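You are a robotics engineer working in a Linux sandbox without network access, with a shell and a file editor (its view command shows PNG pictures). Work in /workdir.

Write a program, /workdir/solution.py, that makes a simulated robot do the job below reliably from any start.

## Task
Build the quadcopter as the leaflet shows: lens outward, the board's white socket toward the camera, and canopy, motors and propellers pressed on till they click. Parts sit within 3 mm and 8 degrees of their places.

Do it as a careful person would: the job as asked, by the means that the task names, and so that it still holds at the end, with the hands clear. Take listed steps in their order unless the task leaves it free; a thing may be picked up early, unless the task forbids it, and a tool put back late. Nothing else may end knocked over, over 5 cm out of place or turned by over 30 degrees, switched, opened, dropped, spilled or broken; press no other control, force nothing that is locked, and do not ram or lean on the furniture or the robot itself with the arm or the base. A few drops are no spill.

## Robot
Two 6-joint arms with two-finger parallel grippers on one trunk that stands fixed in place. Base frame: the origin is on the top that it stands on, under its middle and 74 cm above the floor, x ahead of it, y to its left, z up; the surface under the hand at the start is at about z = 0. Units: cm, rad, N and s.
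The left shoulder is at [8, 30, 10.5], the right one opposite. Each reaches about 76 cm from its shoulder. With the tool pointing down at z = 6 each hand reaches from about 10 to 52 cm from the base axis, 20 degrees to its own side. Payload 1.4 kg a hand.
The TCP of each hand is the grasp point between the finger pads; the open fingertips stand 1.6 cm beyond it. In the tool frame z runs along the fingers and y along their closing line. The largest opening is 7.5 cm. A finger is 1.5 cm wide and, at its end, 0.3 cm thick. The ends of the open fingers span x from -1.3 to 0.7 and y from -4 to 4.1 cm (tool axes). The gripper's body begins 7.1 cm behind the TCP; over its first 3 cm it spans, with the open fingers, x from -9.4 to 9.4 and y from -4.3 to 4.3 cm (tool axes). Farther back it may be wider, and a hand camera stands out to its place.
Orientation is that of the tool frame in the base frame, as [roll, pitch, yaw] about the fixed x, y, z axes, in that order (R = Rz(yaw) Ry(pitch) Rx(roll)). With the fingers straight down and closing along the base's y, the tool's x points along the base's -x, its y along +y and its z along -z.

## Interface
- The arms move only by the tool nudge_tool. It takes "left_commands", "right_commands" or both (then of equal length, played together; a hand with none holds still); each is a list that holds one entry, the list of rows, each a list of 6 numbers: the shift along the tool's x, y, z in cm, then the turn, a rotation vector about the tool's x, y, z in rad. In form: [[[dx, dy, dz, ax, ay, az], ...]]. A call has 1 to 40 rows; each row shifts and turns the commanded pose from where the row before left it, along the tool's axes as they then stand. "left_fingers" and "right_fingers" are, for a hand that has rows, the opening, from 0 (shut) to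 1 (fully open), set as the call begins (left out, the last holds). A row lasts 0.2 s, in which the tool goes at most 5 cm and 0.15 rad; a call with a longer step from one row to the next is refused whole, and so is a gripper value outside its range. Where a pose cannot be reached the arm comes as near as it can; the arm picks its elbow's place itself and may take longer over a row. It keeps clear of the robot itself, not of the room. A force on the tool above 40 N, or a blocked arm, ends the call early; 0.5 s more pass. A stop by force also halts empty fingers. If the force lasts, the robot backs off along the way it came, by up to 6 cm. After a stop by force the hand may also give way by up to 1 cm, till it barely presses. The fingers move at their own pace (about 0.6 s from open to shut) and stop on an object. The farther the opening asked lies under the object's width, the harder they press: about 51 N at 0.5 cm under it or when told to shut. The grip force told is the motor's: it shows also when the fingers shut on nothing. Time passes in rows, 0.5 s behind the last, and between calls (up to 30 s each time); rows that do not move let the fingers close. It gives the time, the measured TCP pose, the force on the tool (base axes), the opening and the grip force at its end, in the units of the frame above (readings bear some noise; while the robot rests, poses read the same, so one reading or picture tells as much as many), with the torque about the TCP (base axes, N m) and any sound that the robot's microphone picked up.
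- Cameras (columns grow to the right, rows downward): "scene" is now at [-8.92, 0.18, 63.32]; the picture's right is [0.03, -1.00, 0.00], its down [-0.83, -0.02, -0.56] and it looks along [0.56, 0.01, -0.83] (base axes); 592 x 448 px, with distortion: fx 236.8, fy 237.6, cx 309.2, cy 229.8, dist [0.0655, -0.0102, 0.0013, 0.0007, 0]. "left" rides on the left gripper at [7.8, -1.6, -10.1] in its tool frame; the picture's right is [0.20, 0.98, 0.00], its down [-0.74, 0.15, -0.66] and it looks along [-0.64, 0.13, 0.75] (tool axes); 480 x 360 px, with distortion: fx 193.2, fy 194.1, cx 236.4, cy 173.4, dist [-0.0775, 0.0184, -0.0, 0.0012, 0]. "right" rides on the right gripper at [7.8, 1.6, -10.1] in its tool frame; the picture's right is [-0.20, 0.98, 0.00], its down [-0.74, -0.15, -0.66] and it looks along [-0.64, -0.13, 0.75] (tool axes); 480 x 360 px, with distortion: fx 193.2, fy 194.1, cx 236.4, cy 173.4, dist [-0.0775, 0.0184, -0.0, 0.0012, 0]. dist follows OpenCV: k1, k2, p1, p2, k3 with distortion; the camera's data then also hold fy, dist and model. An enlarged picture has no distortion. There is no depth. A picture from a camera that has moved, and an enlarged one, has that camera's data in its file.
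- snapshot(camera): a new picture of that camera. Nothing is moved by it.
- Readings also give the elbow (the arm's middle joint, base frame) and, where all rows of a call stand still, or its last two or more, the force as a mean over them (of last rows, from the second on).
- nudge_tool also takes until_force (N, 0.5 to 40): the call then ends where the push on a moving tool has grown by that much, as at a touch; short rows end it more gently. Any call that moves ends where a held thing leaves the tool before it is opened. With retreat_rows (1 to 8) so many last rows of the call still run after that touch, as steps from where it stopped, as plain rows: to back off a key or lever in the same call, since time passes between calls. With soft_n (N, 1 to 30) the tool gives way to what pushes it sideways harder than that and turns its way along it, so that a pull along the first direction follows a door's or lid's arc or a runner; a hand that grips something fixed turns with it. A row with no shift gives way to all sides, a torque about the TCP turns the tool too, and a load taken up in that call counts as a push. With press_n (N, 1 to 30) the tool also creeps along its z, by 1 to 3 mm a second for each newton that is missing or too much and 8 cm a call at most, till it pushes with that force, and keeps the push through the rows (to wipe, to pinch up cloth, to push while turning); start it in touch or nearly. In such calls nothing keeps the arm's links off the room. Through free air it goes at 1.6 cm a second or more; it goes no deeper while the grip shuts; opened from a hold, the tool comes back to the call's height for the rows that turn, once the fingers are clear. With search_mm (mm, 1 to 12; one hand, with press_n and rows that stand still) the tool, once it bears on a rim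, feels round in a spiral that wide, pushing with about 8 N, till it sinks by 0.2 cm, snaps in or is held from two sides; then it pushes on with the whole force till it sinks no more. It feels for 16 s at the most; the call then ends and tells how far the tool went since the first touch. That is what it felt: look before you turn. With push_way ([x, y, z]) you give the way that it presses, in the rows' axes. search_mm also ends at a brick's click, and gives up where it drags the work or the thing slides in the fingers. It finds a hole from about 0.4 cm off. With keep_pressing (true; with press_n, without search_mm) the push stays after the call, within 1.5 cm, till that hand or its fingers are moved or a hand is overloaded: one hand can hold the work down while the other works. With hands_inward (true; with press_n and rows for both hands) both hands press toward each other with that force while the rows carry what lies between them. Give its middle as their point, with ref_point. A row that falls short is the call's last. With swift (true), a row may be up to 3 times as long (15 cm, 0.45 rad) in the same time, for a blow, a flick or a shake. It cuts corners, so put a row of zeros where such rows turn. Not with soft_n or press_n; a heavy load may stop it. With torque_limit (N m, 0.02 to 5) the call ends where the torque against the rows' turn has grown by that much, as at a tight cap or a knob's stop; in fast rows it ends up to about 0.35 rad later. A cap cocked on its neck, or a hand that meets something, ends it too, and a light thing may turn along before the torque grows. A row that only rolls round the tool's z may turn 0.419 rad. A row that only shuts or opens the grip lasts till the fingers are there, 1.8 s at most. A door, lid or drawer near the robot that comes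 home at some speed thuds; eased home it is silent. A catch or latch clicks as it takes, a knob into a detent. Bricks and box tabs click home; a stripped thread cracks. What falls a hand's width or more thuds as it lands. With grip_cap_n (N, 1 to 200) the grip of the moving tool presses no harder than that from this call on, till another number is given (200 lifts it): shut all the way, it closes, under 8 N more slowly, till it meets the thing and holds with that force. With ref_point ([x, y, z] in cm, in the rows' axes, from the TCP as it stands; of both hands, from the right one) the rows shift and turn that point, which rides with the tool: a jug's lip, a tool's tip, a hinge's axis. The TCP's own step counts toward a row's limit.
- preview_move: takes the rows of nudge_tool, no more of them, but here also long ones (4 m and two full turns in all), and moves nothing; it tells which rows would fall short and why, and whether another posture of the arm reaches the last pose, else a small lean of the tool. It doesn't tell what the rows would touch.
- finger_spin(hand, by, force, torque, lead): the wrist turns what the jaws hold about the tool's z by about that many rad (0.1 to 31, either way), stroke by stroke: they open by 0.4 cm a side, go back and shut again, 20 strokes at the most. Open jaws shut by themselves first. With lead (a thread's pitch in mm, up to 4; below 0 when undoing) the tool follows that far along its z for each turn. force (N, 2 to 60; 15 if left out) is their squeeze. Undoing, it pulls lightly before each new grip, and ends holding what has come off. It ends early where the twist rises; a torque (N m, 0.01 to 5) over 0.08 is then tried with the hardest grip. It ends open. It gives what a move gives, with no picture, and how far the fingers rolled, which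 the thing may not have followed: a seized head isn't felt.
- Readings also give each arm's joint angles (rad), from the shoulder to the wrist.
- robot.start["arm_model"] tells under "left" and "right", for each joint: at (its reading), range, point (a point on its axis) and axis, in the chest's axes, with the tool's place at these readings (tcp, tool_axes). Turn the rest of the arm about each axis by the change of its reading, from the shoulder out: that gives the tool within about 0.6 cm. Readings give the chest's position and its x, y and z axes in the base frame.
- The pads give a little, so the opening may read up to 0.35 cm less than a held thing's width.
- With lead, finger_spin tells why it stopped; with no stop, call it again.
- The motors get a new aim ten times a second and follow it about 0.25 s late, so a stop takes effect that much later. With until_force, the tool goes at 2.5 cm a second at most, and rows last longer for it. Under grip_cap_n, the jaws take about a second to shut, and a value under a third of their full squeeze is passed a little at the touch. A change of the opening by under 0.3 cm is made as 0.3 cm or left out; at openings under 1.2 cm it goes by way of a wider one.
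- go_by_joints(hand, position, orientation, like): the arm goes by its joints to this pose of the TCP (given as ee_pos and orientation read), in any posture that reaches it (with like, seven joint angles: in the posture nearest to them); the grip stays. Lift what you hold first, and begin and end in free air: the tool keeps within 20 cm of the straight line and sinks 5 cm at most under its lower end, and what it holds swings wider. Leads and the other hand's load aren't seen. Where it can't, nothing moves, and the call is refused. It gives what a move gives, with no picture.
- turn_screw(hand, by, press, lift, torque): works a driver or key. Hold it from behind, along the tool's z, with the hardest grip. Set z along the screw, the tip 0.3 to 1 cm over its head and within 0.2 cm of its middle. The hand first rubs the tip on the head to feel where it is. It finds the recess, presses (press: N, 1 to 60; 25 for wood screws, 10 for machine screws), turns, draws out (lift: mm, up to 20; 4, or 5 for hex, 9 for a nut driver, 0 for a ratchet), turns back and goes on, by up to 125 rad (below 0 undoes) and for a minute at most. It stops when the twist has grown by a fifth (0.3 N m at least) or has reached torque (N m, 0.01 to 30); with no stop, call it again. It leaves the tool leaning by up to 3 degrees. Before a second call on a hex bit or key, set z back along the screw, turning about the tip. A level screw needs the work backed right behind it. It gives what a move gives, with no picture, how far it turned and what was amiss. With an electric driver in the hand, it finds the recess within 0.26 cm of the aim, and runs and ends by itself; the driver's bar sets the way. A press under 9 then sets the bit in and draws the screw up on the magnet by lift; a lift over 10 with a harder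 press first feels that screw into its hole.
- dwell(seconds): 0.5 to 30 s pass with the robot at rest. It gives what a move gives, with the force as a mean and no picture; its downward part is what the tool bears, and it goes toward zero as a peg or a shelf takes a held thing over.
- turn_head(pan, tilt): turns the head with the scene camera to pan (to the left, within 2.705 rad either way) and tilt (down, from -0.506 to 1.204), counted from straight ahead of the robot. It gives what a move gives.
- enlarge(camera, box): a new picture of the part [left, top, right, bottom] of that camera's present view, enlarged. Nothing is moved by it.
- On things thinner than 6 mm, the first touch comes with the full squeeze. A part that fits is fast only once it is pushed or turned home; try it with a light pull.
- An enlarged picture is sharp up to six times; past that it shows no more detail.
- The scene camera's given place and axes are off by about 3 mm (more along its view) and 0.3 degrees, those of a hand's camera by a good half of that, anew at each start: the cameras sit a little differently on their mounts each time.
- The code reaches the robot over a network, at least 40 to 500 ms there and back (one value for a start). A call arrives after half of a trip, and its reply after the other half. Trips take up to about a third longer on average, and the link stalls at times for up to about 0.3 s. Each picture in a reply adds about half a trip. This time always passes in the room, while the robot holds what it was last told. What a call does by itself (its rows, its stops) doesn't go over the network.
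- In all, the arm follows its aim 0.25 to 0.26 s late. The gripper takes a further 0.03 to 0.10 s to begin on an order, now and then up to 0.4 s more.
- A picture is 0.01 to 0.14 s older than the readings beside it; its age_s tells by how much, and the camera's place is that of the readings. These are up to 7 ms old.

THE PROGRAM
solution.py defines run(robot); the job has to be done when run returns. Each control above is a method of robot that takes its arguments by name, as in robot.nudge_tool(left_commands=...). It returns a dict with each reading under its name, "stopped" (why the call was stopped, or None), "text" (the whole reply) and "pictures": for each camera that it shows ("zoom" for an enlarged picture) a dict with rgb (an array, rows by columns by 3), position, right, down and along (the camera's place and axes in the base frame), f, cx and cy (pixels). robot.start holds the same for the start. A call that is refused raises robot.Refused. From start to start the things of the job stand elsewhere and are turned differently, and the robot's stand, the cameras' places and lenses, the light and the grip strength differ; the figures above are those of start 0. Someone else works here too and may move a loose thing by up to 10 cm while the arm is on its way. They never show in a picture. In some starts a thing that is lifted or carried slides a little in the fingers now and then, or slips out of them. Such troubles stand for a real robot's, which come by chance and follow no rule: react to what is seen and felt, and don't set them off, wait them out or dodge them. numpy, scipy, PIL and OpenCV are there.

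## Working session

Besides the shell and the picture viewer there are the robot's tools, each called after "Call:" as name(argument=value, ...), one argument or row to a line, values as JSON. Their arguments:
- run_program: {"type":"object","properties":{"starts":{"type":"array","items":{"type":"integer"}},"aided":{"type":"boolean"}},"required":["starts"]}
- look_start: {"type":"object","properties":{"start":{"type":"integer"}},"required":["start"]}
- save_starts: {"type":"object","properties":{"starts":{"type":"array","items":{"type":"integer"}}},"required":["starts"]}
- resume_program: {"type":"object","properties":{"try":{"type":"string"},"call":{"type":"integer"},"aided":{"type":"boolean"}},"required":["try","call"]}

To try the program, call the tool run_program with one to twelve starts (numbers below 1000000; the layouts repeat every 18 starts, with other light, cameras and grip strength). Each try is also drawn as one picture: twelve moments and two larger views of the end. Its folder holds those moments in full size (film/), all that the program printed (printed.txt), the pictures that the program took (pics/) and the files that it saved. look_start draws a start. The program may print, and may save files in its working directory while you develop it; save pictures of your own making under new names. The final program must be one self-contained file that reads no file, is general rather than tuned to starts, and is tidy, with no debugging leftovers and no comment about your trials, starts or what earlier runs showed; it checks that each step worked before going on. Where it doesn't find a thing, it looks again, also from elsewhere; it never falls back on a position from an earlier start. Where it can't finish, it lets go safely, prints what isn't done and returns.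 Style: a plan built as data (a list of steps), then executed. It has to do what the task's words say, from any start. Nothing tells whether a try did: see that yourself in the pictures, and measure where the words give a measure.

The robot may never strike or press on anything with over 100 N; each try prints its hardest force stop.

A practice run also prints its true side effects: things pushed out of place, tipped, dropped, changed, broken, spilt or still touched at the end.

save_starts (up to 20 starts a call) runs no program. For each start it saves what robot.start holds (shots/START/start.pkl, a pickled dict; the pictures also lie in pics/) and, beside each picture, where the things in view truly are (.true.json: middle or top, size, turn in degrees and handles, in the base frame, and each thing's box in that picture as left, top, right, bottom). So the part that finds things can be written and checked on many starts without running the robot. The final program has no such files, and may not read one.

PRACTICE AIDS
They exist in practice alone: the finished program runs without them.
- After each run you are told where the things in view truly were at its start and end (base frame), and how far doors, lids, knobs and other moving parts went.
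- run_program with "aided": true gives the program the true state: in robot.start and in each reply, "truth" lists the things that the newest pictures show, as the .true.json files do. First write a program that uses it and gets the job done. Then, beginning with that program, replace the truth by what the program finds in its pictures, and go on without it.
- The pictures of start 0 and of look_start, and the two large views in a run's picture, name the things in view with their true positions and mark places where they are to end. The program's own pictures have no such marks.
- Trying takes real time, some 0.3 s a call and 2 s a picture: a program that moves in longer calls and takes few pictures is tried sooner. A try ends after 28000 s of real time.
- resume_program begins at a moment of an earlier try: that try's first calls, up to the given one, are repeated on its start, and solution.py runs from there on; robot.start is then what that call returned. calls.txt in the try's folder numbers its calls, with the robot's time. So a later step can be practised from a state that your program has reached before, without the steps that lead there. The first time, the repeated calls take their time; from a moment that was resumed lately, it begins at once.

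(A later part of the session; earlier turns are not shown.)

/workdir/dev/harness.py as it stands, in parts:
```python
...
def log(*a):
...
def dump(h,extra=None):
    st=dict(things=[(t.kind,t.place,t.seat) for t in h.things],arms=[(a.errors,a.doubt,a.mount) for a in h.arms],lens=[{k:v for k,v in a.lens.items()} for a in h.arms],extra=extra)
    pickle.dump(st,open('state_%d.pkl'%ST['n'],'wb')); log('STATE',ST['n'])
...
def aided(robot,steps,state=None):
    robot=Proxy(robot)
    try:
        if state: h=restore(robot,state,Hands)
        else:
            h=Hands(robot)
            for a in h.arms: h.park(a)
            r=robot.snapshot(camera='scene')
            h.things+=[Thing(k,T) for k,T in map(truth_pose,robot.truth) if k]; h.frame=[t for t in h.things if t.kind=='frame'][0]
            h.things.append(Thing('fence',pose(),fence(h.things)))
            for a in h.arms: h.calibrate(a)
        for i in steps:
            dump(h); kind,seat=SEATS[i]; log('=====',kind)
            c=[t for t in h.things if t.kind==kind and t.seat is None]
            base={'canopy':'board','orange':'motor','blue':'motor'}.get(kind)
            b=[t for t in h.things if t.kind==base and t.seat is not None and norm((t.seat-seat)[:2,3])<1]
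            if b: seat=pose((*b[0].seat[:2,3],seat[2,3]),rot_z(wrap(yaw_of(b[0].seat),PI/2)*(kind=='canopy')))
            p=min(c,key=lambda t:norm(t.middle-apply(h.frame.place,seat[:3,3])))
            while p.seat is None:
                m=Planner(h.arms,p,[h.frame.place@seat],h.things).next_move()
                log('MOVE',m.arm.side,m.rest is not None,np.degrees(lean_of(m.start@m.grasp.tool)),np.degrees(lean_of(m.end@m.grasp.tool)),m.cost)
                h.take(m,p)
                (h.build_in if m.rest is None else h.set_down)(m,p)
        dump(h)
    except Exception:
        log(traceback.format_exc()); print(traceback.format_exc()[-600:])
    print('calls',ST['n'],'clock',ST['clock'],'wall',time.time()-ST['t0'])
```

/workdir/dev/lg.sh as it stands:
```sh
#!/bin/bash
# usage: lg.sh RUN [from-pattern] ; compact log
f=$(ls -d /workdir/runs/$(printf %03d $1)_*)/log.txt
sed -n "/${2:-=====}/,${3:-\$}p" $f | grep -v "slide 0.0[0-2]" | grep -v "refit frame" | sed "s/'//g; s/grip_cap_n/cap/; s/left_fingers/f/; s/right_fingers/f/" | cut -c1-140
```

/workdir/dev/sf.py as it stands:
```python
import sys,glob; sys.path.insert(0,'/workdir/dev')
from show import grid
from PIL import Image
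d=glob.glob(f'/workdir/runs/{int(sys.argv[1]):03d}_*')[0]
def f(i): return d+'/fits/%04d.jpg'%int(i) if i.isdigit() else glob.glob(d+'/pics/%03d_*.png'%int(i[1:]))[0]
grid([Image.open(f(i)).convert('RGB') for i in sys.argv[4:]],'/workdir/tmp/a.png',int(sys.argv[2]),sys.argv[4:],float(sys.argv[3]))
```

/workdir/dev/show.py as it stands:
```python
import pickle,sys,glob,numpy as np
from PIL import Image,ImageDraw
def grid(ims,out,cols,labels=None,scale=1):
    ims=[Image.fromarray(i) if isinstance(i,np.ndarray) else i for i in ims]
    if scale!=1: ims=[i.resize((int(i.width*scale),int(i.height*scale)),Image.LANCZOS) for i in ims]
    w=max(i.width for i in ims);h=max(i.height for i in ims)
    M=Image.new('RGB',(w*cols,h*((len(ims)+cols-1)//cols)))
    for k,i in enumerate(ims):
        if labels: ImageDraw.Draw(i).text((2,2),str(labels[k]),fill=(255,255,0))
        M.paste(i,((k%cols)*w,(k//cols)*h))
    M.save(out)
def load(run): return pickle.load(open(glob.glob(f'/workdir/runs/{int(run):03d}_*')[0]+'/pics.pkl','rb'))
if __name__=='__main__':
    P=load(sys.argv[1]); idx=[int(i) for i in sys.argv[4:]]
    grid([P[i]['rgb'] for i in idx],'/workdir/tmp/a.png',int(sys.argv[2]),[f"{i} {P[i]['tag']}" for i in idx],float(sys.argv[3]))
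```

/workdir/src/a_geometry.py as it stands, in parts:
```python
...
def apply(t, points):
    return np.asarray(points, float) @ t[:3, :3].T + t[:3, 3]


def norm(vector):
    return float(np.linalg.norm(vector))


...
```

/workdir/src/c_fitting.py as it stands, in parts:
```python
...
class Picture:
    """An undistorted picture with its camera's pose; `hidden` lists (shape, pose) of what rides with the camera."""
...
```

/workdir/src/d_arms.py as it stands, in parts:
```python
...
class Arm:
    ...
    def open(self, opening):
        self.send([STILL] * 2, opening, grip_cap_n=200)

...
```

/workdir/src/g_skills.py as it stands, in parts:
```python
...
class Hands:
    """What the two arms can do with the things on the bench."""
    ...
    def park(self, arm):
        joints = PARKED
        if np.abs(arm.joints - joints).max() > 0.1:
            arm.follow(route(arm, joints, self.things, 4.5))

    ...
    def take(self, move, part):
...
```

Call:
run_program(
  starts=[1],
  aided=true,
)

```text
start 1: the program ran to its end; ended at 11 s after 8 calls; force stops 0; side effects: none; picture: runs/013_start1/film.png
truly, at the start (base frame, cm): quadcopter frame middle [22.8, 7.4, 2.0], turned -81.0 degrees; flight battery middle [31.4, 34.0, 0.8], turned 176.0 degrees; flight board middle [36.0, 24.3, 1.9], turned -122.0 degrees; flight camera middle [23.3, 33.1, 1.2], turned 50.0 degrees; quadcopter motor middle [38.2, 15.3, 0.9], turned -116.0 degrees; quadcopter motor middle [44.7, 46.0, 0.9], turned 5.0 degrees; quadcopter motor middle [34.6, 9.6, 0.9], turned 155.0 degrees; quadcopter motor middle [46.6, 17.0, 0.9], turned 178.0 degrees; orange propeller middle [42.4, -29.5, 0.6], turned 14.0 degrees; blue propeller middle [17.6, -15.4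, 0.6], turned -137.0 degrees; orange propeller middle [40.9, 4.0, 0.6], turned -96.0 degrees; blue propeller middle [34.0, -13.8, 1.5], turned 95.0 degrees; white canopy middle [46.1, -1.6, 1.3], turned -90.0 degrees; board rest middle [36.0, 24.3, 0.7], turned -122.0 degrees; propeller board middle [34.8, -14.5, 0.8], turned -90.0 degrees; quadcopter leaflet middle [60.9, 10.0, 13.3], turned -90.0 degrees
truly, at the end (base frame, cm): quadcopter frame middle [23.2, 13.9, 2.1], turned -81.0 degrees; flight battery middle [31.4, 34.0, 0.8], turned 176.0 degrees; flight board middle [36.0, 24.3, 1.9], turned -122.0 degrees; flight camera middle [23.3, 33.1, 1.2], turned 50.0 degrees; quadcopter motor middle [38.2, 15.3, 0.9], turned -116.0 degrees; quadcopter motor middle [44.7, 46.0, 0.9], turned 5.0 degrees; quadcopter motor middle [34.6, 9.6, 0.9], turned 155.0 degrees; quadcopter motor middle [46.6, 17.0, 0.9], turned 178.0 degrees; orange propeller middle [42.4, -29.5, 0.6], turned 14.0 degrees; blue propeller middle [17.6, -15.4, 0.6], turned -137.0 degrees; orange propeller middle [40.9, 4.0, 0.6], turned -96.0 degrees; blue propeller middle [34.0, -13.8, 1.5], turned 95.0 degrees; white canopy middle [46.1, -1.6, 1.3], turned -90.0 degrees; board rest middle [36.0, 24.3, 0.7], turned -122.0 degrees; propeller board middle [34.8, -14.5, 0.8], turned -90.0 degrees; quadcopter leaflet middle [60.9, 10.0, 13.3], turned -90.0 degrees
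Traceback (most recent call last):
  File "/workdir/dev/harness.py", line 61, in aided
    for a in h.arms: h.calibrate(a)
                     ~~~~~~~~~~~^^^
  File "/workdir/src/g_skills.py", line 94, in calibrate
    seen = self.find(arm, self.frame, 4.5 if k == 0 else 2.5, np.array([3, 3, 2, 0.08, 0.08, 0.1]))
  File "/workdir/src/g_skills.py", line 68, in find
    raise Trouble(f"the {thing.kind} is not where it was")
devtools.Trouble: the frame is not where it was

calls 8 clock 10.6 wall 18.422995805740356
```

```bash
cd /workdir; dev/lg.sh 13 | grep "====\|MOVE\|ENTER\|blocked\|SEATED\|seat\|heard\|Trouble\|landed\|STATE\|Error"
```

```text
(no output)
```

```bash
cd /workdir; cat runs/013_start1/log.txt | cut -c1-150 | head -14; cat runs/013_start1/calls.txt | cut -c1-150
```

```text
1 t2 L7  -> [25.86 30.13 32.87] F-0 0 0 w7.50 g0  
2 t4 R7  -> [25.49 -29.98 32.74] F-1 -0 1 w7.50 g0  
4 t7 L10 {'left_fingers': 1.0} -> [20.86 9.68 13.03] F-0 0 0 w7.50 g0  
  #1 fingers left m0.69 n433 [-0.03 -0.12 -0.17] [-0.03 0.13 0.10]
  #2 find frame m0.88 n359 [-0.81 -1.09 0.26] [-2.68 1.55 -1.71]
errors [-0.04 0.67 -0.12 0.70 2.76 1.64] [-0.04 -0.10 0.00]
7 t11 L9 {'left_fingers': 1.0} -> [19.41 6.61 9.86] F-0 -1 0 w7.50 g0  
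  #3 find frame m0.12 n338 [-0.24 1.43 0.88] [-0.57 3.14 -2.35]
Traceback (most recent call last):
  File "/workdir/dev/harness.py", line 61, in aided
    for a in h.arms: h.calibrate(a)
                     ~~~~~~~~~~~^^^
  File "/workdir/src/g_skills.py", line 94, in calibrate
    seen = self.find(arm, self.frame, 4.5 if k == 0 else 2.5, np.array([3, 3, 2, 0.08, 0.08, 0.1]))
1 2.3 s nudge_tool
2 4.4 s nudge_tool
3 4.6 s snapshot
4 7.4 s nudge_tool
5 7.6 s enlarge
6 7.9 s enlarge
7 10.6 s nudge_tool
8 10.8 s enlarge
```

View /workdir/runs/013_start1/film.png

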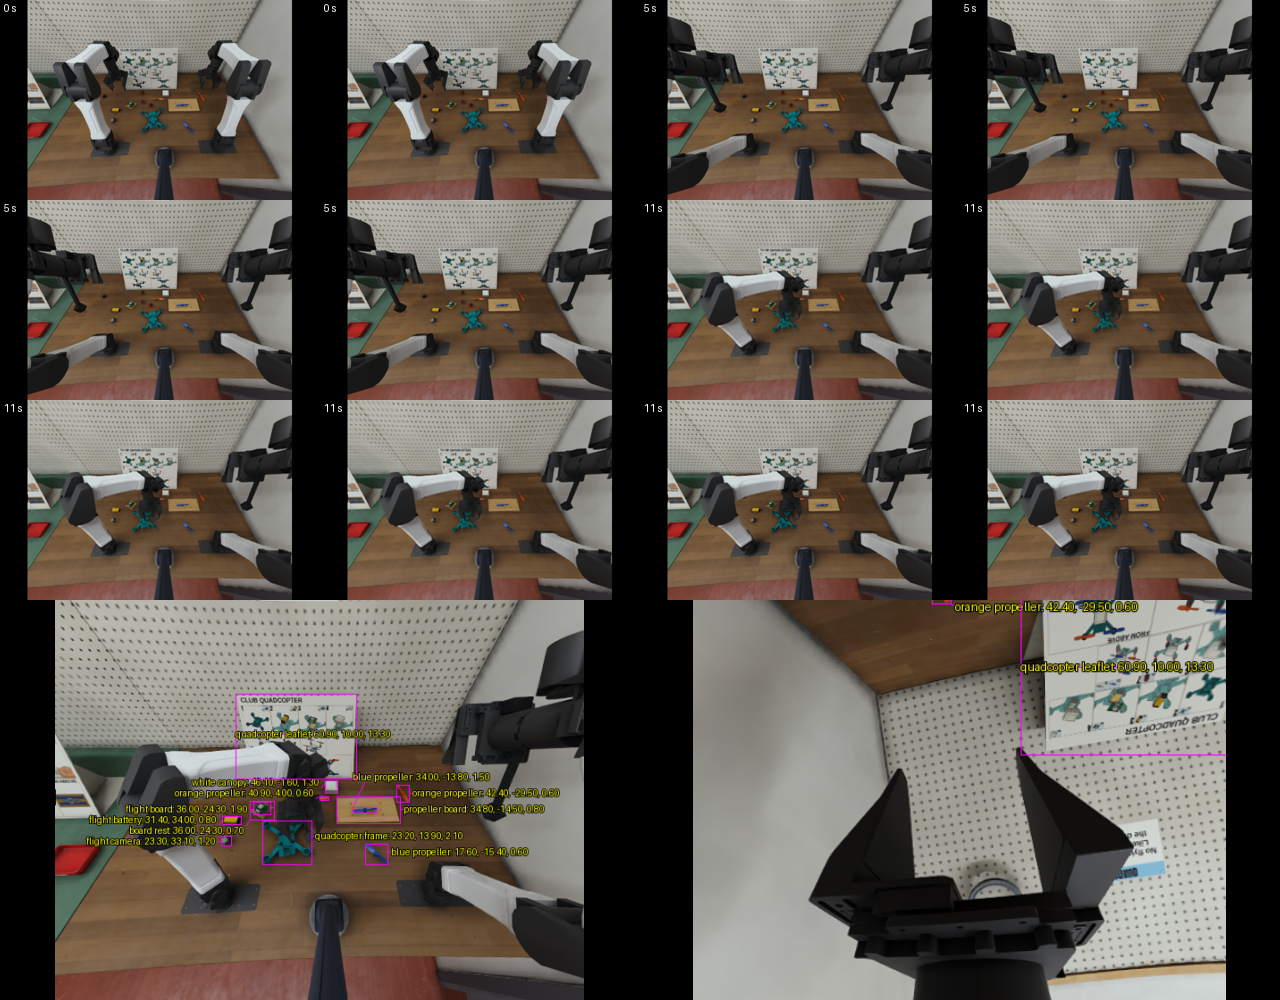

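Call:
run_program(
  starts=[1],
  aided=true,
)

```text
start 1: the program ran to its end; ended at 140 s after 113 calls; force stops 0; side effects: none; picture: runs/014_start1/film.png
truly, at the start (base frame, cm): quadcopter frame middle [22.8, 7.4, 2.0], turned -81.0 degrees; flight battery middle [31.4, 34.0, 0.8], turned 176.0 degrees; flight board middle [36.0, 24.3, 1.9], turned -122.0 degrees; flight camera middle [23.3, 33.1, 1.2], turned 50.0 degrees; quadcopter motor middle [38.2, 15.3, 0.9], turned -116.0 degrees; quadcopter motor middle [44.7, 46.0, 0.9], turned 5.0 degrees; quadcopter motor middle [34.6, 9.6, 0.9], turned 155.0 degrees; quadcopter motor middle [46.6, 17.0, 0.9], turned 178.0 degrees; orange propeller middle [42.4, -29.5, 0.6], turned 14.0 degrees; blue propeller middle [17.6, -15.4, 0.6], turned -137.0 degrees; orange propeller middle [40.9, 4.0, 0.6], turned -96.0 degrees; blue propeller middle [34.0, -13.8, 1.5], turned 95.0 degrees; white canopy middle [46.1, -1.6, 1.3], turned -90.0 degrees; board rest middle [36.0, 24.3, 0.7], turned -122.0 degrees; propeller board middle [34.8, -14.5, 0.8], turned -90.0 degrees; quadcopter leaflet middle [60.9, 10.0, 13.3], turned -90.0 degrees
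truly, at the end (base frame, cm): quadcopter frame middle [22.8, 7.4, 2.0], turned -81.0 degrees; flight battery middle [22.8, 7.4, 2.4], turned 99.0 degrees; flight board middle [22.8, 7.4, 4.1], turned -81.0 degrees; flight camera middle [25.0, 23.7, 1.2], turned -11.0 degrees; quadcopter motor middle [38.2, 15.3, 0.9], turned -116.0 degrees; quadcopter motor middle [44.7, 46.0, 0.9], turned 5.0 degrees; quadcopter motor middle [34.6, 9.6, 0.9], turned 155.0 degrees; quadcopter motor middle [46.6, 17.0, 0.9], turned 178.0 degrees; orange propeller middle [42.4, -29.5, 0.6], turned 14.0 degrees; blue propeller middle [17.6, -15.4, 0.6], turned -137.0 degrees; orange propeller middle [40.9, 4.0, 0.6], turned -96.0 degrees; blue propeller middle [34.0, -13.8, 1.5], turned 95.0 degrees; white canopy middle [22.8, 7.4, 4.5], turned -170.0 degrees; board rest middle [36.0, 24.3, 0.7], turned -122.0 degrees; quadcopter leaflet middle [60.9, 10.0, 13.3], turned -90.0 degrees; propeller board middle [34.8, -14.5, 0.8], turned -90.0 degrees
(arm.grip), HOVER))
    ~~~~~~~~~~~^^^^^^^^^^^^^^^^^^^^^^^^^^^^^^^^^^^^^^^^^^^^^^
  File "/workdir/src/g_skills.py", line 54, in travel
    arm.follow(route(arm, arm.joints_for(tool), self.things, 3.0 if arm.load else 4.5), **options)
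    ~~~~~~~~~~^^^^^^^^^^^^^^^^^^^^^^^^^^^^^^^^^^^^^^^^^^^^^^^^^^^^^^^^^^^^^^^^^^^^^^^^^^^^^^^^^^^^
  File "/workdir/src/d_arms.py", line 149, in follow
    raise Trouble(f"the {self.side} arm was stopped: {stopped}")
devtools.Trouble: the left arm was stopped: stopped in row 13 (left hand): the held thing left the tool; the commanded pose is now the measured one

calls 113 clock 139.4 wall 254.58985948562622
```

```bash
cd /workdir; dev/lg.sh 14 | grep "====\|MOVE\|ENTER\|blocked\|SEATED\|seat\|heard\|Trouble\|landed\|STATE\|Error"
```

```text
===== battery
MOVE left False 6.00 6.00 1.17
ENTER battery 0.45
blocked at [0.06 -0.10] next [0.00 0.00]
ENTER battery -0.04
SEATED battery [-0.07 0.01 0.02] [0.09 0.25 0.12]
seat [-0.02 -0.05 1.50]
STATE 47
===== board
MOVE left False 0.00 0.06 1.47
ENTER board 0.04
SEATED board [-0.02 0.04 -0.02] [-0.03 0.21 0.07]
seat [-0.04 -0.02 3.43]
STATE 73
===== canopy
MOVE left False 18.00 17.91 2.49
ENTER canopy 0.41
blocked at [0.01 0.10] next [0.00 0.00]
ENTER canopy 0.17
97 t121 L8 {press_n: 20} -> [22.41 7.04 5.80] F-1 2 20 w4.91 g34  {heard: snap}
SEATED canopy [0.05 -0.06 -0.01] [-0.32 0.16 0.42]
seat [0.01 0.02 3.20]
STATE 103
===== camera
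MOVE left False 0.00 0.40 0.87
    raise Trouble(f"the {self.side} arm was stopped: {stopped}")
devtools.Trouble: the left arm was stopped: stopped in row 13 (left hand): the held thing left the tool; the commanded pose is now the measu
```

```bash
cd /workdir; dev/lg.sh 14 "===== camera" | head -20; cat > solution.py <<'E'
import sys; sys.path.insert(0,'/workdir/dev')
def run(robot):
    import harness
    harness.aided(robot,[3,4,8],'/workdir/runs/014_start1/state_103.pkl')
E
```

```text
===== camera
MOVE left False 0.00 0.40 0.87
104 t129 L7 {f: 0.47} -> [23.50 32.82 6.89] F1 -0 2 w3.51 g0  
  #60 find camera m1.00 n236 [-0.19 0.48 -0.00] [0.30 0.09 -0.84]
106 t130 L3  -> [23.01 33.14 3.89] F0 -0 0 w3.51 g0  
  #61 refit camera m1.00 n316 [-0.15 0.05 -0.00] [0.27 0.34 0.37]
miss [0.06 0.11 -1.07] [0.24 0.24 0.18]
108 t132 L1  -> [23.07 33.26 2.79] F1 -0 1 w3.51 g0  
  #62 refit camera m0.94 n311 [-0.01 -0.00 -0.01] [0.24 0.05 0.05]
miss [0.00 -0.02 0.02] [0.30 -0.17 0.30]
110 t135 L5 {cap: 35, f: 0.0} -> [23.06 33.36 2.77] F-0 0 -0 w1.81 g33  
111 t136 L3  -> [23.04 33.44 6.68] F-1 0 0 w1.81 g33  
  #63 refit camera m0.83 n238 [0.03 -0.02 0.04] [-0.35 -0.14 -0.17]
grip [-0.12 0.01 -0.08 0.00 -0.01 -0.00]
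113 t139 L23  -> [25.65 20.05 13.22] F-0 1 -1 w0.00 g0 stopped in row 13 (left hand): the held thing left the tool; the commanded pose is no
Traceback (most recent call last):
  File "/workdir/dev/harness.py", line 73, in aided
    (h.build_in if m.rest is None else h.set_down)(m,p)
    ~~~~~~~~~~~~~~~~~~~~~~~~~~~~~~~~~~~~~~~~~~~~~~^^^^^
  File "/workdir/src/g_skills.py", line 229, in build_in
```

Call:
resume_program(
  try="014_start1",
  call=103,
  aided=true,
)

```text
start 1: the program ran to its end; ended at 140 s after 10 calls; force stops 0; side effects: none; picture: runs/015_start1/film.png
truly, at the start (base frame, cm): quadcopter frame middle [22.8, 7.4, 2.0], turned -81.0 degrees; flight battery middle [31.4, 34.0, 0.8], turned 176.0 degrees; flight board middle [36.0, 24.3, 1.9], turned -122.0 degrees; flight camera middle [23.3, 33.1, 1.2], turned 50.0 degrees; quadcopter motor middle [38.2, 15.3, 0.9], turned -116.0 degrees; quadcopter motor middle [44.7, 46.0, 0.9], turned 5.0 degrees; quadcopter motor middle [34.6, 9.6, 0.9], turned 155.0 degrees; quadcopter motor middle [46.6, 17.0, 0.9], turned 178.0 degrees; orange propeller middle [42.4, -29.5, 0.6], turned 14.0 degrees; blue propeller middle [17.6, -15.4, 0.6], turned -137.0 degrees; orange propeller middle [40.9, 4.0, 0.6], turned -96.0 degrees; blue propeller middle [34.0, -13.8, 1.5], turned 95.0 degrees; white canopy middle [46.1, -1.6, 1.3], turned -90.0 degrees; board rest middle [36.0, 24.3, 0.7], turned -122.0 degrees; propeller board middle [34.8, -14.5, 0.8], turned -90.0 degrees; quadcopter leaflet middle [60.9, 10.0, 13.3], turned -90.0 degrees
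truly, at the end (base frame, cm): quadcopter frame middle [22.8, 7.4, 2.0], turned -81.0 degrees; flight battery middle [22.8, 7.4, 2.4], turned 99.0 degrees; flight board middle [22.8, 7.4, 4.1], turned -81.0 degrees; flight camera middle [25.6, 23.6, 1.2], turned -8.0 degrees; quadcopter motor middle [38.2, 15.3, 0.9], turned -116.0 degrees; quadcopter motor middle [44.7, 46.0, 0.9], turned 5.0 degrees; quadcopter motor middle [34.6, 9.6, 0.9], turned 155.0 degrees; quadcopter motor middle [46.6, 17.0, 0.9], turned 178.0 degrees; orange propeller middle [42.4, -29.5, 0.6], turned 14.0 degrees; blue propeller middle [17.6, -15.4, 0.6], turned -137.0 degrees; orange propeller middle [40.9, 4.0, 0.6], turned -96.0 degrees; blue propeller middle [34.0, -13.8, 1.5], turned 95.0 degrees; white canopy middle [22.8, 7.4, 4.5], turned -170.0 degrees; board rest middle [36.0, 24.3, 0.7], turned -122.0 degrees; quadcopter leaflet middle [60.9, 10.0, 13.3], turned -90.0 degrees; propeller board middle [34.8, -14.5, 0.8], turned -90.0 degrees
(arm.grip), HOVER))
    ~~~~~~~~~~~^^^^^^^^^^^^^^^^^^^^^^^^^^^^^^^^^^^^^^^^^^^^^^
  File "/workdir/src/g_skills.py", line 54, in travel
    arm.follow(route(arm, arm.joints_for(tool), self.things, 3.0 if arm.load else 4.5), **options)
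    ~~~~~~~~~~^^^^^^^^^^^^^^^^^^^^^^^^^^^^^^^^^^^^^^^^^^^^^^^^^^^^^^^^^^^^^^^^^^^^^^^^^^^^^^^^^^^^
  File "/workdir/src/d_arms.py", line 149, in follow
    raise Trouble(f"the {self.side} arm was stopped: {stopped}")
devtools.Trouble: the left arm was stopped: stopped in row 13 (left hand): the held thing left the tool; the commanded pose is now the measured one

calls 113 clock 139.7 wall 20.63814425468445
```

```bash
cd /workdir; dev/lg.sh 15 | grep "====\|MOVE\|ENTER\|blocked\|SEATED\|seat\|heard\|Trouble\|landed\|STATE\|Error"
```

```text
===== camera
MOVE left False 0.00 0.40 0.87
    raise Trouble(f"the {self.side} arm was stopped: {stopped}")
devtools.Trouble: the left arm was stopped: stopped in row 13 (left hand): the held thing left the tool; the commanded pose is now the measu
```

```bash
cd /workdir; python3 - <<'E'
s=open('dev/harness.py').read()
s=s.replace("""                h.take(m,p)
                (h.build_in if m.rest is None else h.set_down)(m,p)
""","""                try:
                    h.take(m,p)
                    (h.build_in if m.rest is None else h.set_down)(m,p)
                except Trouble as e:
                    if 'left the tool' not in str(e): raise
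                    log('Trouble',e); m.arm.load=None; m.arm.open(4); h.park(m.arm); robot.snapshot(camera='scene')
                    c=[T for k,T in map(truth_pose,robot.truth) if k==kind]; o=[t.middle for t in h.things if t is not p and t.kind==kind]
                    p.place=max(c,key=lambda T:min([norm(T[:3,3]-x) for x in o]+[99]))
""")
open('dev/harness.py','w').write(s)
E
```

```text
(no output)
```

Call:
resume_program(
  try="014_start1",
  call=103,
  aided=true,
)

```text
start 1: the program ran to its end; ended at 167 s after 32 calls; force stops 0; side effects: none; picture: runs/016_start1/film.png
truly, at the start (base frame, cm): quadcopter frame middle [22.8, 7.4, 2.0], turned -81.0 degrees; flight battery middle [31.4, 34.0, 0.8], turned 176.0 degrees; flight board middle [36.0, 24.3, 1.9], turned -122.0 degrees; flight camera middle [23.3, 33.1, 1.2], turned 50.0 degrees; quadcopter motor middle [38.2, 15.3, 0.9], turned -116.0 degrees; quadcopter motor middle [44.7, 46.0, 0.9], turned 5.0 degrees; quadcopter motor middle [34.6, 9.6, 0.9], turned 155.0 degrees; quadcopter motor middle [46.6, 17.0, 0.9], turned 178.0 degrees; orange propeller middle [42.4, -29.5, 0.6], turned 14.0 degrees; blue propeller middle [17.6, -15.4, 0.6], turned -137.0 degrees; orange propeller middle [40.9, 4.0, 0.6], turned -96.0 degrees; blue propeller middle [34.0, -13.8, 1.5], turned 95.0 degrees; white canopy middle [46.1, -1.6, 1.3], turned -90.0 degrees; board rest middle [36.0, 24.3, 0.7], turned -122.0 degrees; propeller board middle [34.8, -14.5, 0.8], turned -90.0 degrees; quadcopter leaflet middle [60.9, 10.0, 13.3], turned -90.0 degrees
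truly, at the end (base frame, cm): quadcopter frame middle [22.8, 7.4, 2.0], turned -81.0 degrees; flight battery middle [22.8, 7.4, 2.4], turned 99.0 degrees; flight camera middle [17.7, 6.5, 2.8], turned -81.0 degrees; quadcopter motor middle [38.2, 15.3, 0.9], turned -116.0 degrees; quadcopter motor middle [34.6, 9.6, 0.9], turned 155.0 degrees; orange propeller middle [42.4, -29.5, 0.6], turned 14.0 degrees; blue propeller middle [17.6, -15.4, 0.6], turned -137.0 degrees; orange propeller middle [40.9, 4.0, 0.6], turned -96.0 degrees; blue propeller middle [34.0, -13.8, 1.5], turned 95.0 degrees; white canopy middle [22.8, 7.4, 4.5], turned -170.0 degrees; board rest middle [36.0, 24.3, 0.7], turned -122.0 degrees; propeller board middle [34.8, -14.5, 0.8], turned -90.0 degrees; quadcopter leaflet middle [60.9, 10.0, 13.3], turned -90.0 degrees
Traceback (most recent call last):
  File "/workdir/dev/harness.py", line 73, in aided
    h.take(m,p)
    ~~~~~~^^^^^
  File "/workdir/src/g_skills.py", line 135, in take
    part.place = self.refit([picture], part, np.array([0.3, 0.3, 0.2, slant, slant, 0.05]))
                 ~~~~~~~~~~^^^^^^^^^^^^^^^^^^^^^^^^^^^^^^^^^^^^^^^^^^^^^^^^^^^^^^^^^^^^^^^^
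  File "/workdir/src/g_skills.py", line 76, in refit
    raise Trouble(f"the {thing.kind} is not where it should be")
devtools.Trouble: the motor is not where it should be

calls 135 clock 166.5 wall 68.30543398857117
```

```bash
cd /workdir; dev/lg.sh 16 | grep "====\|MOVE\|ENTER\|blocked\|SEATED\|seat\|heard\|Trouble\|landed\|STATE\|Error"
```

```text
===== camera
MOVE left False 0.00 0.40 0.87
ENTER camera 0.05
SEATED camera [0.03 -0.03 0.07] [0.55 0.17 -0.21]
seat [0.06 -4.71 1.50]
STATE 129
===== motor
MOVE left True 42.00 36.54 5.58
    raise Trouble(f"the {thing.kind} is not where it should be")
devtools.Trouble: the motor is not where it should be
```

```bash
cd /workdir; dev/lg.sh 16 "===== motor" | head -20; ls runs/016_start1/fits | tail -4; python3 dev/sf.py 16 3 1.2 $(ls runs/016_start1/fits/*.jpg | tail -3 | xargs -n1 basename | sed 's/.jpg//')
```

```text
===== motor
MOVE left True 42.00 36.54 5.58
130 t164 L24 {f: 0.45} -> [33.66 9.55 6.46] F-1 0 -0 w3.41 g0  
  #16 find motor m0.72 n302 [0.12 0.32 -0.03] [-0.15 -0.24 0.48]
132 t165 L3  -> [33.55 9.71 2.91] F-0 -1 0 w3.41 g0  
  #17 refit motor m0.53 n392 [-0.24 -0.02 -0.02] [0.18 0.44 -0.17]
miss [-0.06 0.01 -0.82] [0.07 0.61 0.04]
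134 t166 L1  -> [33.51 9.76 2.06] F0 -0 0 w3.41 g0  
  #18 refit motor m0.28 n318 [0.98 -0.17 -0.31] [0.64 1.48 2.78]
Traceback (most recent call last):
  File "/workdir/dev/harness.py", line 73, in aided
    h.take(m,p)
    ~~~~~~^^^^^
  File "/workdir/src/g_skills.py", line 135, in take
    part.place = self.refit([picture], part, np.array([0.3, 0.3, 0.2, slant, slant, 0.05]))
                 ~~~~~~~~~~^^^^^^^^^^^^^^^^^^^^^^^^^^^^^^^^^^^^^^^^^^^^^^^^^^^^^^^^^^^^^^^^
  File "/workdir/src/g_skills.py", line 76, in refit
    raise Trouble(f"the {thing.kind} is not where it should be")
devtools.Trouble: the motor is not where it should be

0017.jpg
0017.pkl
0018.jpg
0018.pkl
```

View /workdir/tmp/a.png

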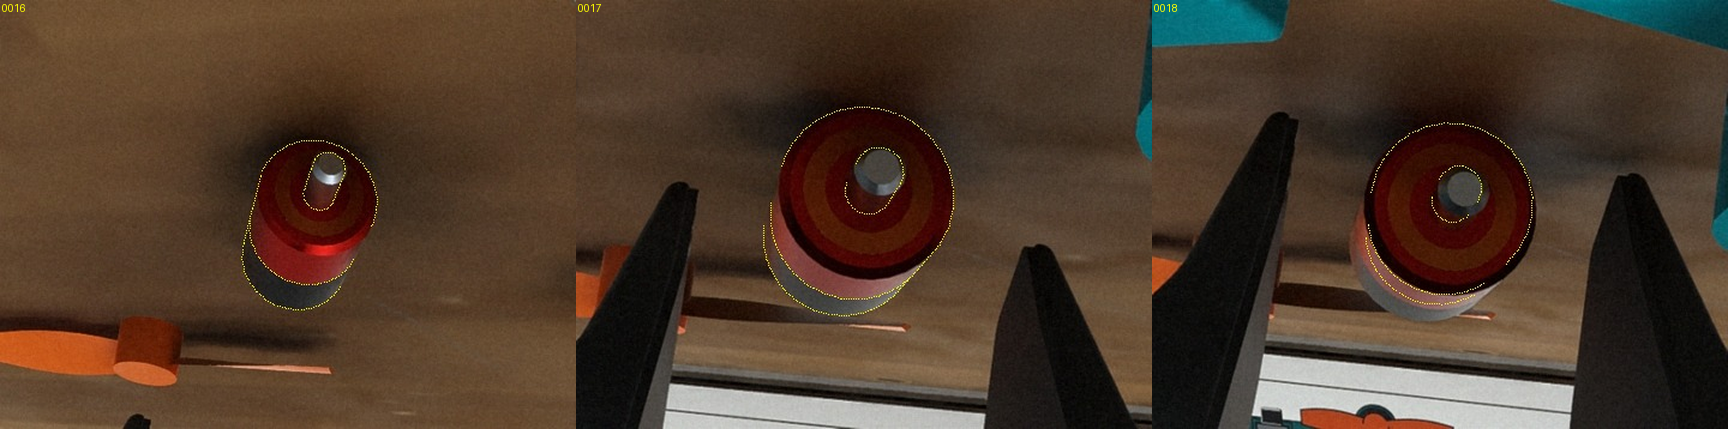

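```bash
cd /workdir; cat > solution.py <<'E'
import sys; sys.path.insert(0,'/workdir/dev')
def run(robot):
    import harness
    from harness import np, pickle, Hands, PARKED, Picture, zoom_box, inv, apply, time
    h=Hands(robot); t0=time.time()
    for a in h.arms: h.park(a)
    out=dict(start=robot.start['pictures'],tiles=[])
    r=robot.snapshot(camera='scene'); out['scene']=r['pictures']['scene']; out['truth']=r['truth']
    for a in h.arms: out[a.side]=robot.snapshot(camera=a.side)['pictures'][a.side]; out[a.side+'_tool']=a.tool
    lens=out['scene']; P=Picture(lens); H,W=lens['rgb'].shape[:2]
    loc=apply(inv(P.pose),[[x,y,0] for x in(-4,27,58) for y in(-52,0,52)]); fl=loc[:,:2]/loc[:,2:]; s=(fl**2).sum(1)[:,None]
    px=fl*(1+lens['dist'][0]*s+lens['dist'][1]*s*s)*lens['f']+(lens['cx'],lens['cy'])
    lo,hi=np.maximum(px.min(0),0),np.minimum(px.max(0),(W,H)); size=np.array([W,H])//4
    n=np.ceil((hi-lo)/(size-6)).astype(int)
    for y in np.linspace(lo[1],hi[1]-size[1],n[1]):
        for x in np.linspace(lo[0],hi[0]-size[0],n[0]):
            b=[int(x),int(y),int(x)+int(size[0]),int(y)+int(size[1])]
            out['tiles'].append(dict(robot.enlarge(camera='scene',box=b)['pictures']['zoom'],box=b))
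    pickle.dump(out,open('survey.pkl','wb')); print(n,time.time()-t0)
E
```

```text
(no output)
```

Call:
run_program(
  starts=[18,19,20,21],
  aided=true,
)

```text
start 18: the program ran to its end; ended at 9 s after 17 calls; force stops 0; side effects: none; picture: runs/017_start18/film.png
truly, at the start (base frame, cm): quadcopter frame middle [31.3, 10.9, 2.0], turned -85.0 degrees; flight battery middle [20.2, 25.4, 0.8], turned 55.0 degrees; flight board middle [30.6, 27.8, 1.9], turned -68.0 degrees; quadcopter motor middle [17.7, 3.0, 0.9], turned -11.0 degrees; quadcopter motor middle [38.2, 44.3, 0.9], turned -13.0 degrees; quadcopter motor middle [42.3, 33.1, 0.9], turned -11.0 degrees; quadcopter motor middle [16.8, 17.7, 0.9], turned 158.0 degrees; orange propeller middle [29.3, -3.1, 0.6], turned -118.0 degrees; blue propeller middle [14.1, -6.6, 0.6], turned -10.0 degrees; orange propeller middle [44.9, 2.2, 0.6], turned 130.0 degrees; blue propeller middle [33.7, -29.1, 1.5], turned -109.0 degrees; white canopy middle [46.5, 13.1, 1.3], turned -85.0 degrees; board rest middle [30.6, 27.8, 0.7], turned -68.0 degrees; propeller board middle [33.0, -19.6, 0.8], turned -120.0 degrees; quadcopter leaflet middle [61.8, 6.7, 13.3], turned -89.0 degrees
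truly, at the end (base frame, cm): quadcopter frame middle [31.3, 10.9, 2.0], turned -85.0 degrees; flight battery middle [20.2, 25.4, 0.8], turned 55.0 degrees; flight board middle [30.6, 27.8, 1.9], turned -68.0 degrees; flight camera middle [21.1, 38.6, 1.2], turned 173.0 degrees; quadcopter motor middle [17.7, 3.0, 0.9], turned -11.0 degrees; quadcopter motor middle [38.2, 44.3, 0.9], turned -13.0 degrees; quadcopter motor middle [42.3, 33.1, 0.9], turned -11.0 degrees; quadcopter motor middle [16.8, 17.7, 0.9], turned 158.0 degrees; orange propeller middle [29.3, -3.1, 0.6], turned -118.0 degrees; blue propeller middle [14.1, -6.6, 0.6], turned -10.0 degrees; orange propeller middle [44.9, 2.2, 0.6], turned 130.0 degrees; blue propeller middle [33.7, -29.1, 1.5], turned -109.0 degrees; white canopy middle [46.5, 13.1, 1.3], turned -85.0 degrees; board rest middle [30.6, 27.8, 0.7], turned -68.0 degrees; propeller board middle [33.0, -19.6, 0.8], turned -120.0 degrees
[4 3] 26.73960280418396

start 19: the program ran to its end; ended at 6 s after 17 calls; force stops 0; side effects: none; picture: runs/017_start19/film.png
truly, at the start (base frame, cm): quadcopter frame middle [22.8, 7.4, 2.0], turned -81.0 degrees; flight battery middle [31.4, 34.0, 0.8], turned 176.0 degrees; flight board middle [36.0, 24.3, 1.9], turned -122.0 degrees; flight camera middle [23.3, 33.1, 1.2], turned 50.0 degrees; quadcopter motor middle [38.2, 15.3, 0.9], turned -116.0 degrees; quadcopter motor middle [44.7, 46.0, 0.9], turned 5.0 degrees; quadcopter motor middle [34.6, 9.6, 0.9], turned 155.0 degrees; quadcopter motor middle [46.6, 17.0, 0.9], turned 178.0 degrees; orange propeller middle [42.4, -29.5, 0.6], turned 14.0 degrees; blue propeller middle [17.6, -15.4, 0.6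], turned -137.0 degrees; orange propeller middle [40.9, 4.0, 0.6], turned -96.0 degrees; blue propeller middle [34.0, -13.8, 1.5], turned 95.0 degrees; white canopy middle [46.1, -1.6, 1.3], turned -90.0 degrees; board rest middle [36.0, 24.3, 0.7], turned -122.0 degrees; propeller board middle [34.8, -14.5, 0.8], turned -90.0 degrees; quadcopter leaflet middle [60.9, 10.0, 13.3], turned -90.0 degrees
truly, at the end (base frame, cm): quadcopter frame middle [22.8, 7.4, 2.0], turned -81.0 degrees; flight battery middle [31.4, 34.0, 0.8], turned 176.0 degrees; flight board middle [36.0, 24.3, 1.9], turned -122.0 degrees; flight camera middle [23.3, 33.1, 1.2], turned 50.0 degrees; quadcopter motor middle [38.2, 15.3, 0.9], turned -116.0 degrees; quadcopter motor middle [44.7, 46.0, 0.9], turned 5.0 degrees; quadcopter motor middle [34.6, 9.6, 0.9], turned 155.0 degrees; quadcopter motor middle [46.6, 17.0, 0.9], turned 178.0 degrees; orange propeller middle [42.4, -29.5, 0.6], turned 14.0 degrees; blue propeller middle [17.6, -15.4, 0.6], turned -137.0 degrees; orange propeller middle [40.9, 4.0, 0.6], turned -96.0 degrees; blue propeller middle [34.0, -13.8, 1.5], turned 95.0 degrees; white canopy middle [46.1, -1.6, 1.3], turned -90.0 degrees; board rest middle [36.0, 24.3, 0.7], turned -122.0 degrees; propeller board middle [34.8, -14.5, 0.8], turned -90.0 degrees
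[4 3] 22.158143997192383

start 20: the program ran to its end; ended at 13 s after 17 calls; force stops 0; side effects: none; picture: runs/017_start20/film.png
truly, at the start (base frame, cm): quadcopter frame middle [17.4, -2.9, 2.0], turned 89.0 degrees; flight battery middle [13.3, 10.2, 0.8], turned -75.0 degrees; flight board middle [38.9, 20.5, 1.9], turned -106.0 degrees; flight camera middle [32.4, 16.5, 1.2], turned 5.0 degrees; quadcopter motor middle [40.4, -2.6, 0.9], turned -32.0 degrees; quadcopter motor middle [31.6, 8.1, 0.9], turned -39.0 degrees; quadcopter motor middle [32.0, 29.3, 0.9], turned -79.0 degrees; quadcopter motor middle [27.4, 14.7, 0.9], turned 151.0 degrees; orange propeller middle [13.9, -20.5, 0.6], turned 4.0 degrees; blue propeller middle [27.9, -21.7, 1.5], turned -114.0 degrees; orange propeller middle [38.7, -10.5, 0.6], turned -173.0 degrees; blue propeller middle [21.7, -18.3, 0.6], turned -89.0 degrees; white canopy middle [43.6, -27.7, 1.3], turned -166.0 degrees; board rest middle [38.9, 20.5, 0.7], turned -106.0 degrees; propeller board middle [30.8, -25.6, 0.8], turned -88.0 degrees; quadcopter leaflet middle [56.4, 0.8, 13.3], turned -91.0 degrees
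truly, at the end (base frame, cm): quadcopter frame middle [17.4, -2.9, 2.0], turned 89.0 degrees; flight battery middle [13.3, 10.2, 0.8], turned -75.0 degrees; flight board middle [38.9, 20.5, 1.9], turned -106.0 degrees; flight camera middle [32.4, 16.5, 1.2], turned 5.0 degrees; quadcopter motor middle [40.4, -2.6, 0.9], turned -32.0 degrees; quadcopter motor middle [31.6, 8.1, 0.9], turned -39.0 degrees; quadcopter motor middle [32.0, 29.3, 0.9], turned -79.0 degrees; quadcopter motor middle [27.4, 14.7, 0.9], turned 151.0 degrees; orange propeller middle [13.9, -20.5, 0.6], turned 4.0 degrees; blue propeller middle [27.9, -21.7, 1.5], turned -114.0 degrees; orange propeller middle [38.7, -10.5, 0.6], turned -173.0 degrees; blue propeller middle [21.7, -18.3, 0.6], turned -89.0 degrees; white canopy middle [43.6, -27.7, 1.3], turned -166.0 degrees; propeller board middle [30.8, -25.6, 0.8], turned -88.0 degrees; board rest middle [38.9, 20.5, 0.7], turned -106.0 degrees
[4 3] 29.60281729698181

start 21: the program ran to its end; ended at 6 s after 17 calls; force stops 0; side effects: none; picture: runs/017_start21/film.png
truly, at the start (base frame, cm): quadcopter frame middle [21.6, 15.6, 2.0], turned 55.0 degrees; flight battery middle [45.3, 37.5, 0.8], turned 36.0 degrees; flight board middle [45.5, 27.4, 1.9], turned -94.0 degrees; flight camera middle [37.8, 26.4, 1.2], turned -112.0 degrees; quadcopter motor middle [38.7, 38.4, 0.9], turned -59.0 degrees; quadcopter motor middle [37.1, 5.1, 0.9], turned -2.0 degrees; quadcopter motor middle [47.7, 21.2, 0.9], turned -126.0 degrees; quadcopter motor middle [34.4, 31.4, 0.9], turned -52.0 degrees; orange propeller middle [40.7, 0.2, 1.5], turned 4.0 degrees; blue propeller middle [24.8, -25.6, 0.6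], turned 18.0 degrees; orange propeller middle [39.0, 18.5, 0.6], turned 25.0 degrees; blue propeller middle [41.7, -6.6, 1.5], turned 166.0 degrees; white canopy middle [43.6, 9.5, 1.3], turned -104.0 degrees; board rest middle [45.5, 27.4, 0.7], turned -94.0 degrees; propeller board middle [41.9, -9.3, 0.8], turned -82.0 degrees; quadcopter leaflet middle [62.1, 11.8, 13.3], turned -90.0 degrees
truly, at the end (base frame, cm): quadcopter frame middle [21.6, 15.6, 2.0], turned 55.0 degrees; flight battery middle [45.3, 37.5, 0.8], turned 36.0 degrees; flight board middle [45.5, 27.4, 1.9], turned -94.0 degrees; flight camera middle [37.8, 26.4, 1.2], turned -112.0 degrees; quadcopter motor middle [38.7, 38.4, 0.9], turned -59.0 degrees; quadcopter motor middle [37.1, 5.1, 0.9], turned -2.0 degrees; quadcopter motor middle [47.7, 21.2, 0.9], turned -126.0 degrees; quadcopter motor middle [34.4, 31.4, 0.9], turned -52.0 degrees; orange propeller middle [40.7, 0.2, 1.5], turned 4.0 degrees; blue propeller middle [24.8, -25.6, 0.6], turned 18.0 degrees; orange propeller middle [39.0, 18.5, 0.6], turned 25.0 degrees; blue propeller middle [41.7, -6.6, 1.5], turned 166.0 degrees; white canopy middle [43.6, 9.5, 1.3], turned -104.0 degrees; board rest middle [45.5, 27.4, 0.7], turned -94.0 degrees; propeller board middle [41.9, -9.3, 0.8], turned -82.0 degrees
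[4 3] 22.17594838142395
```

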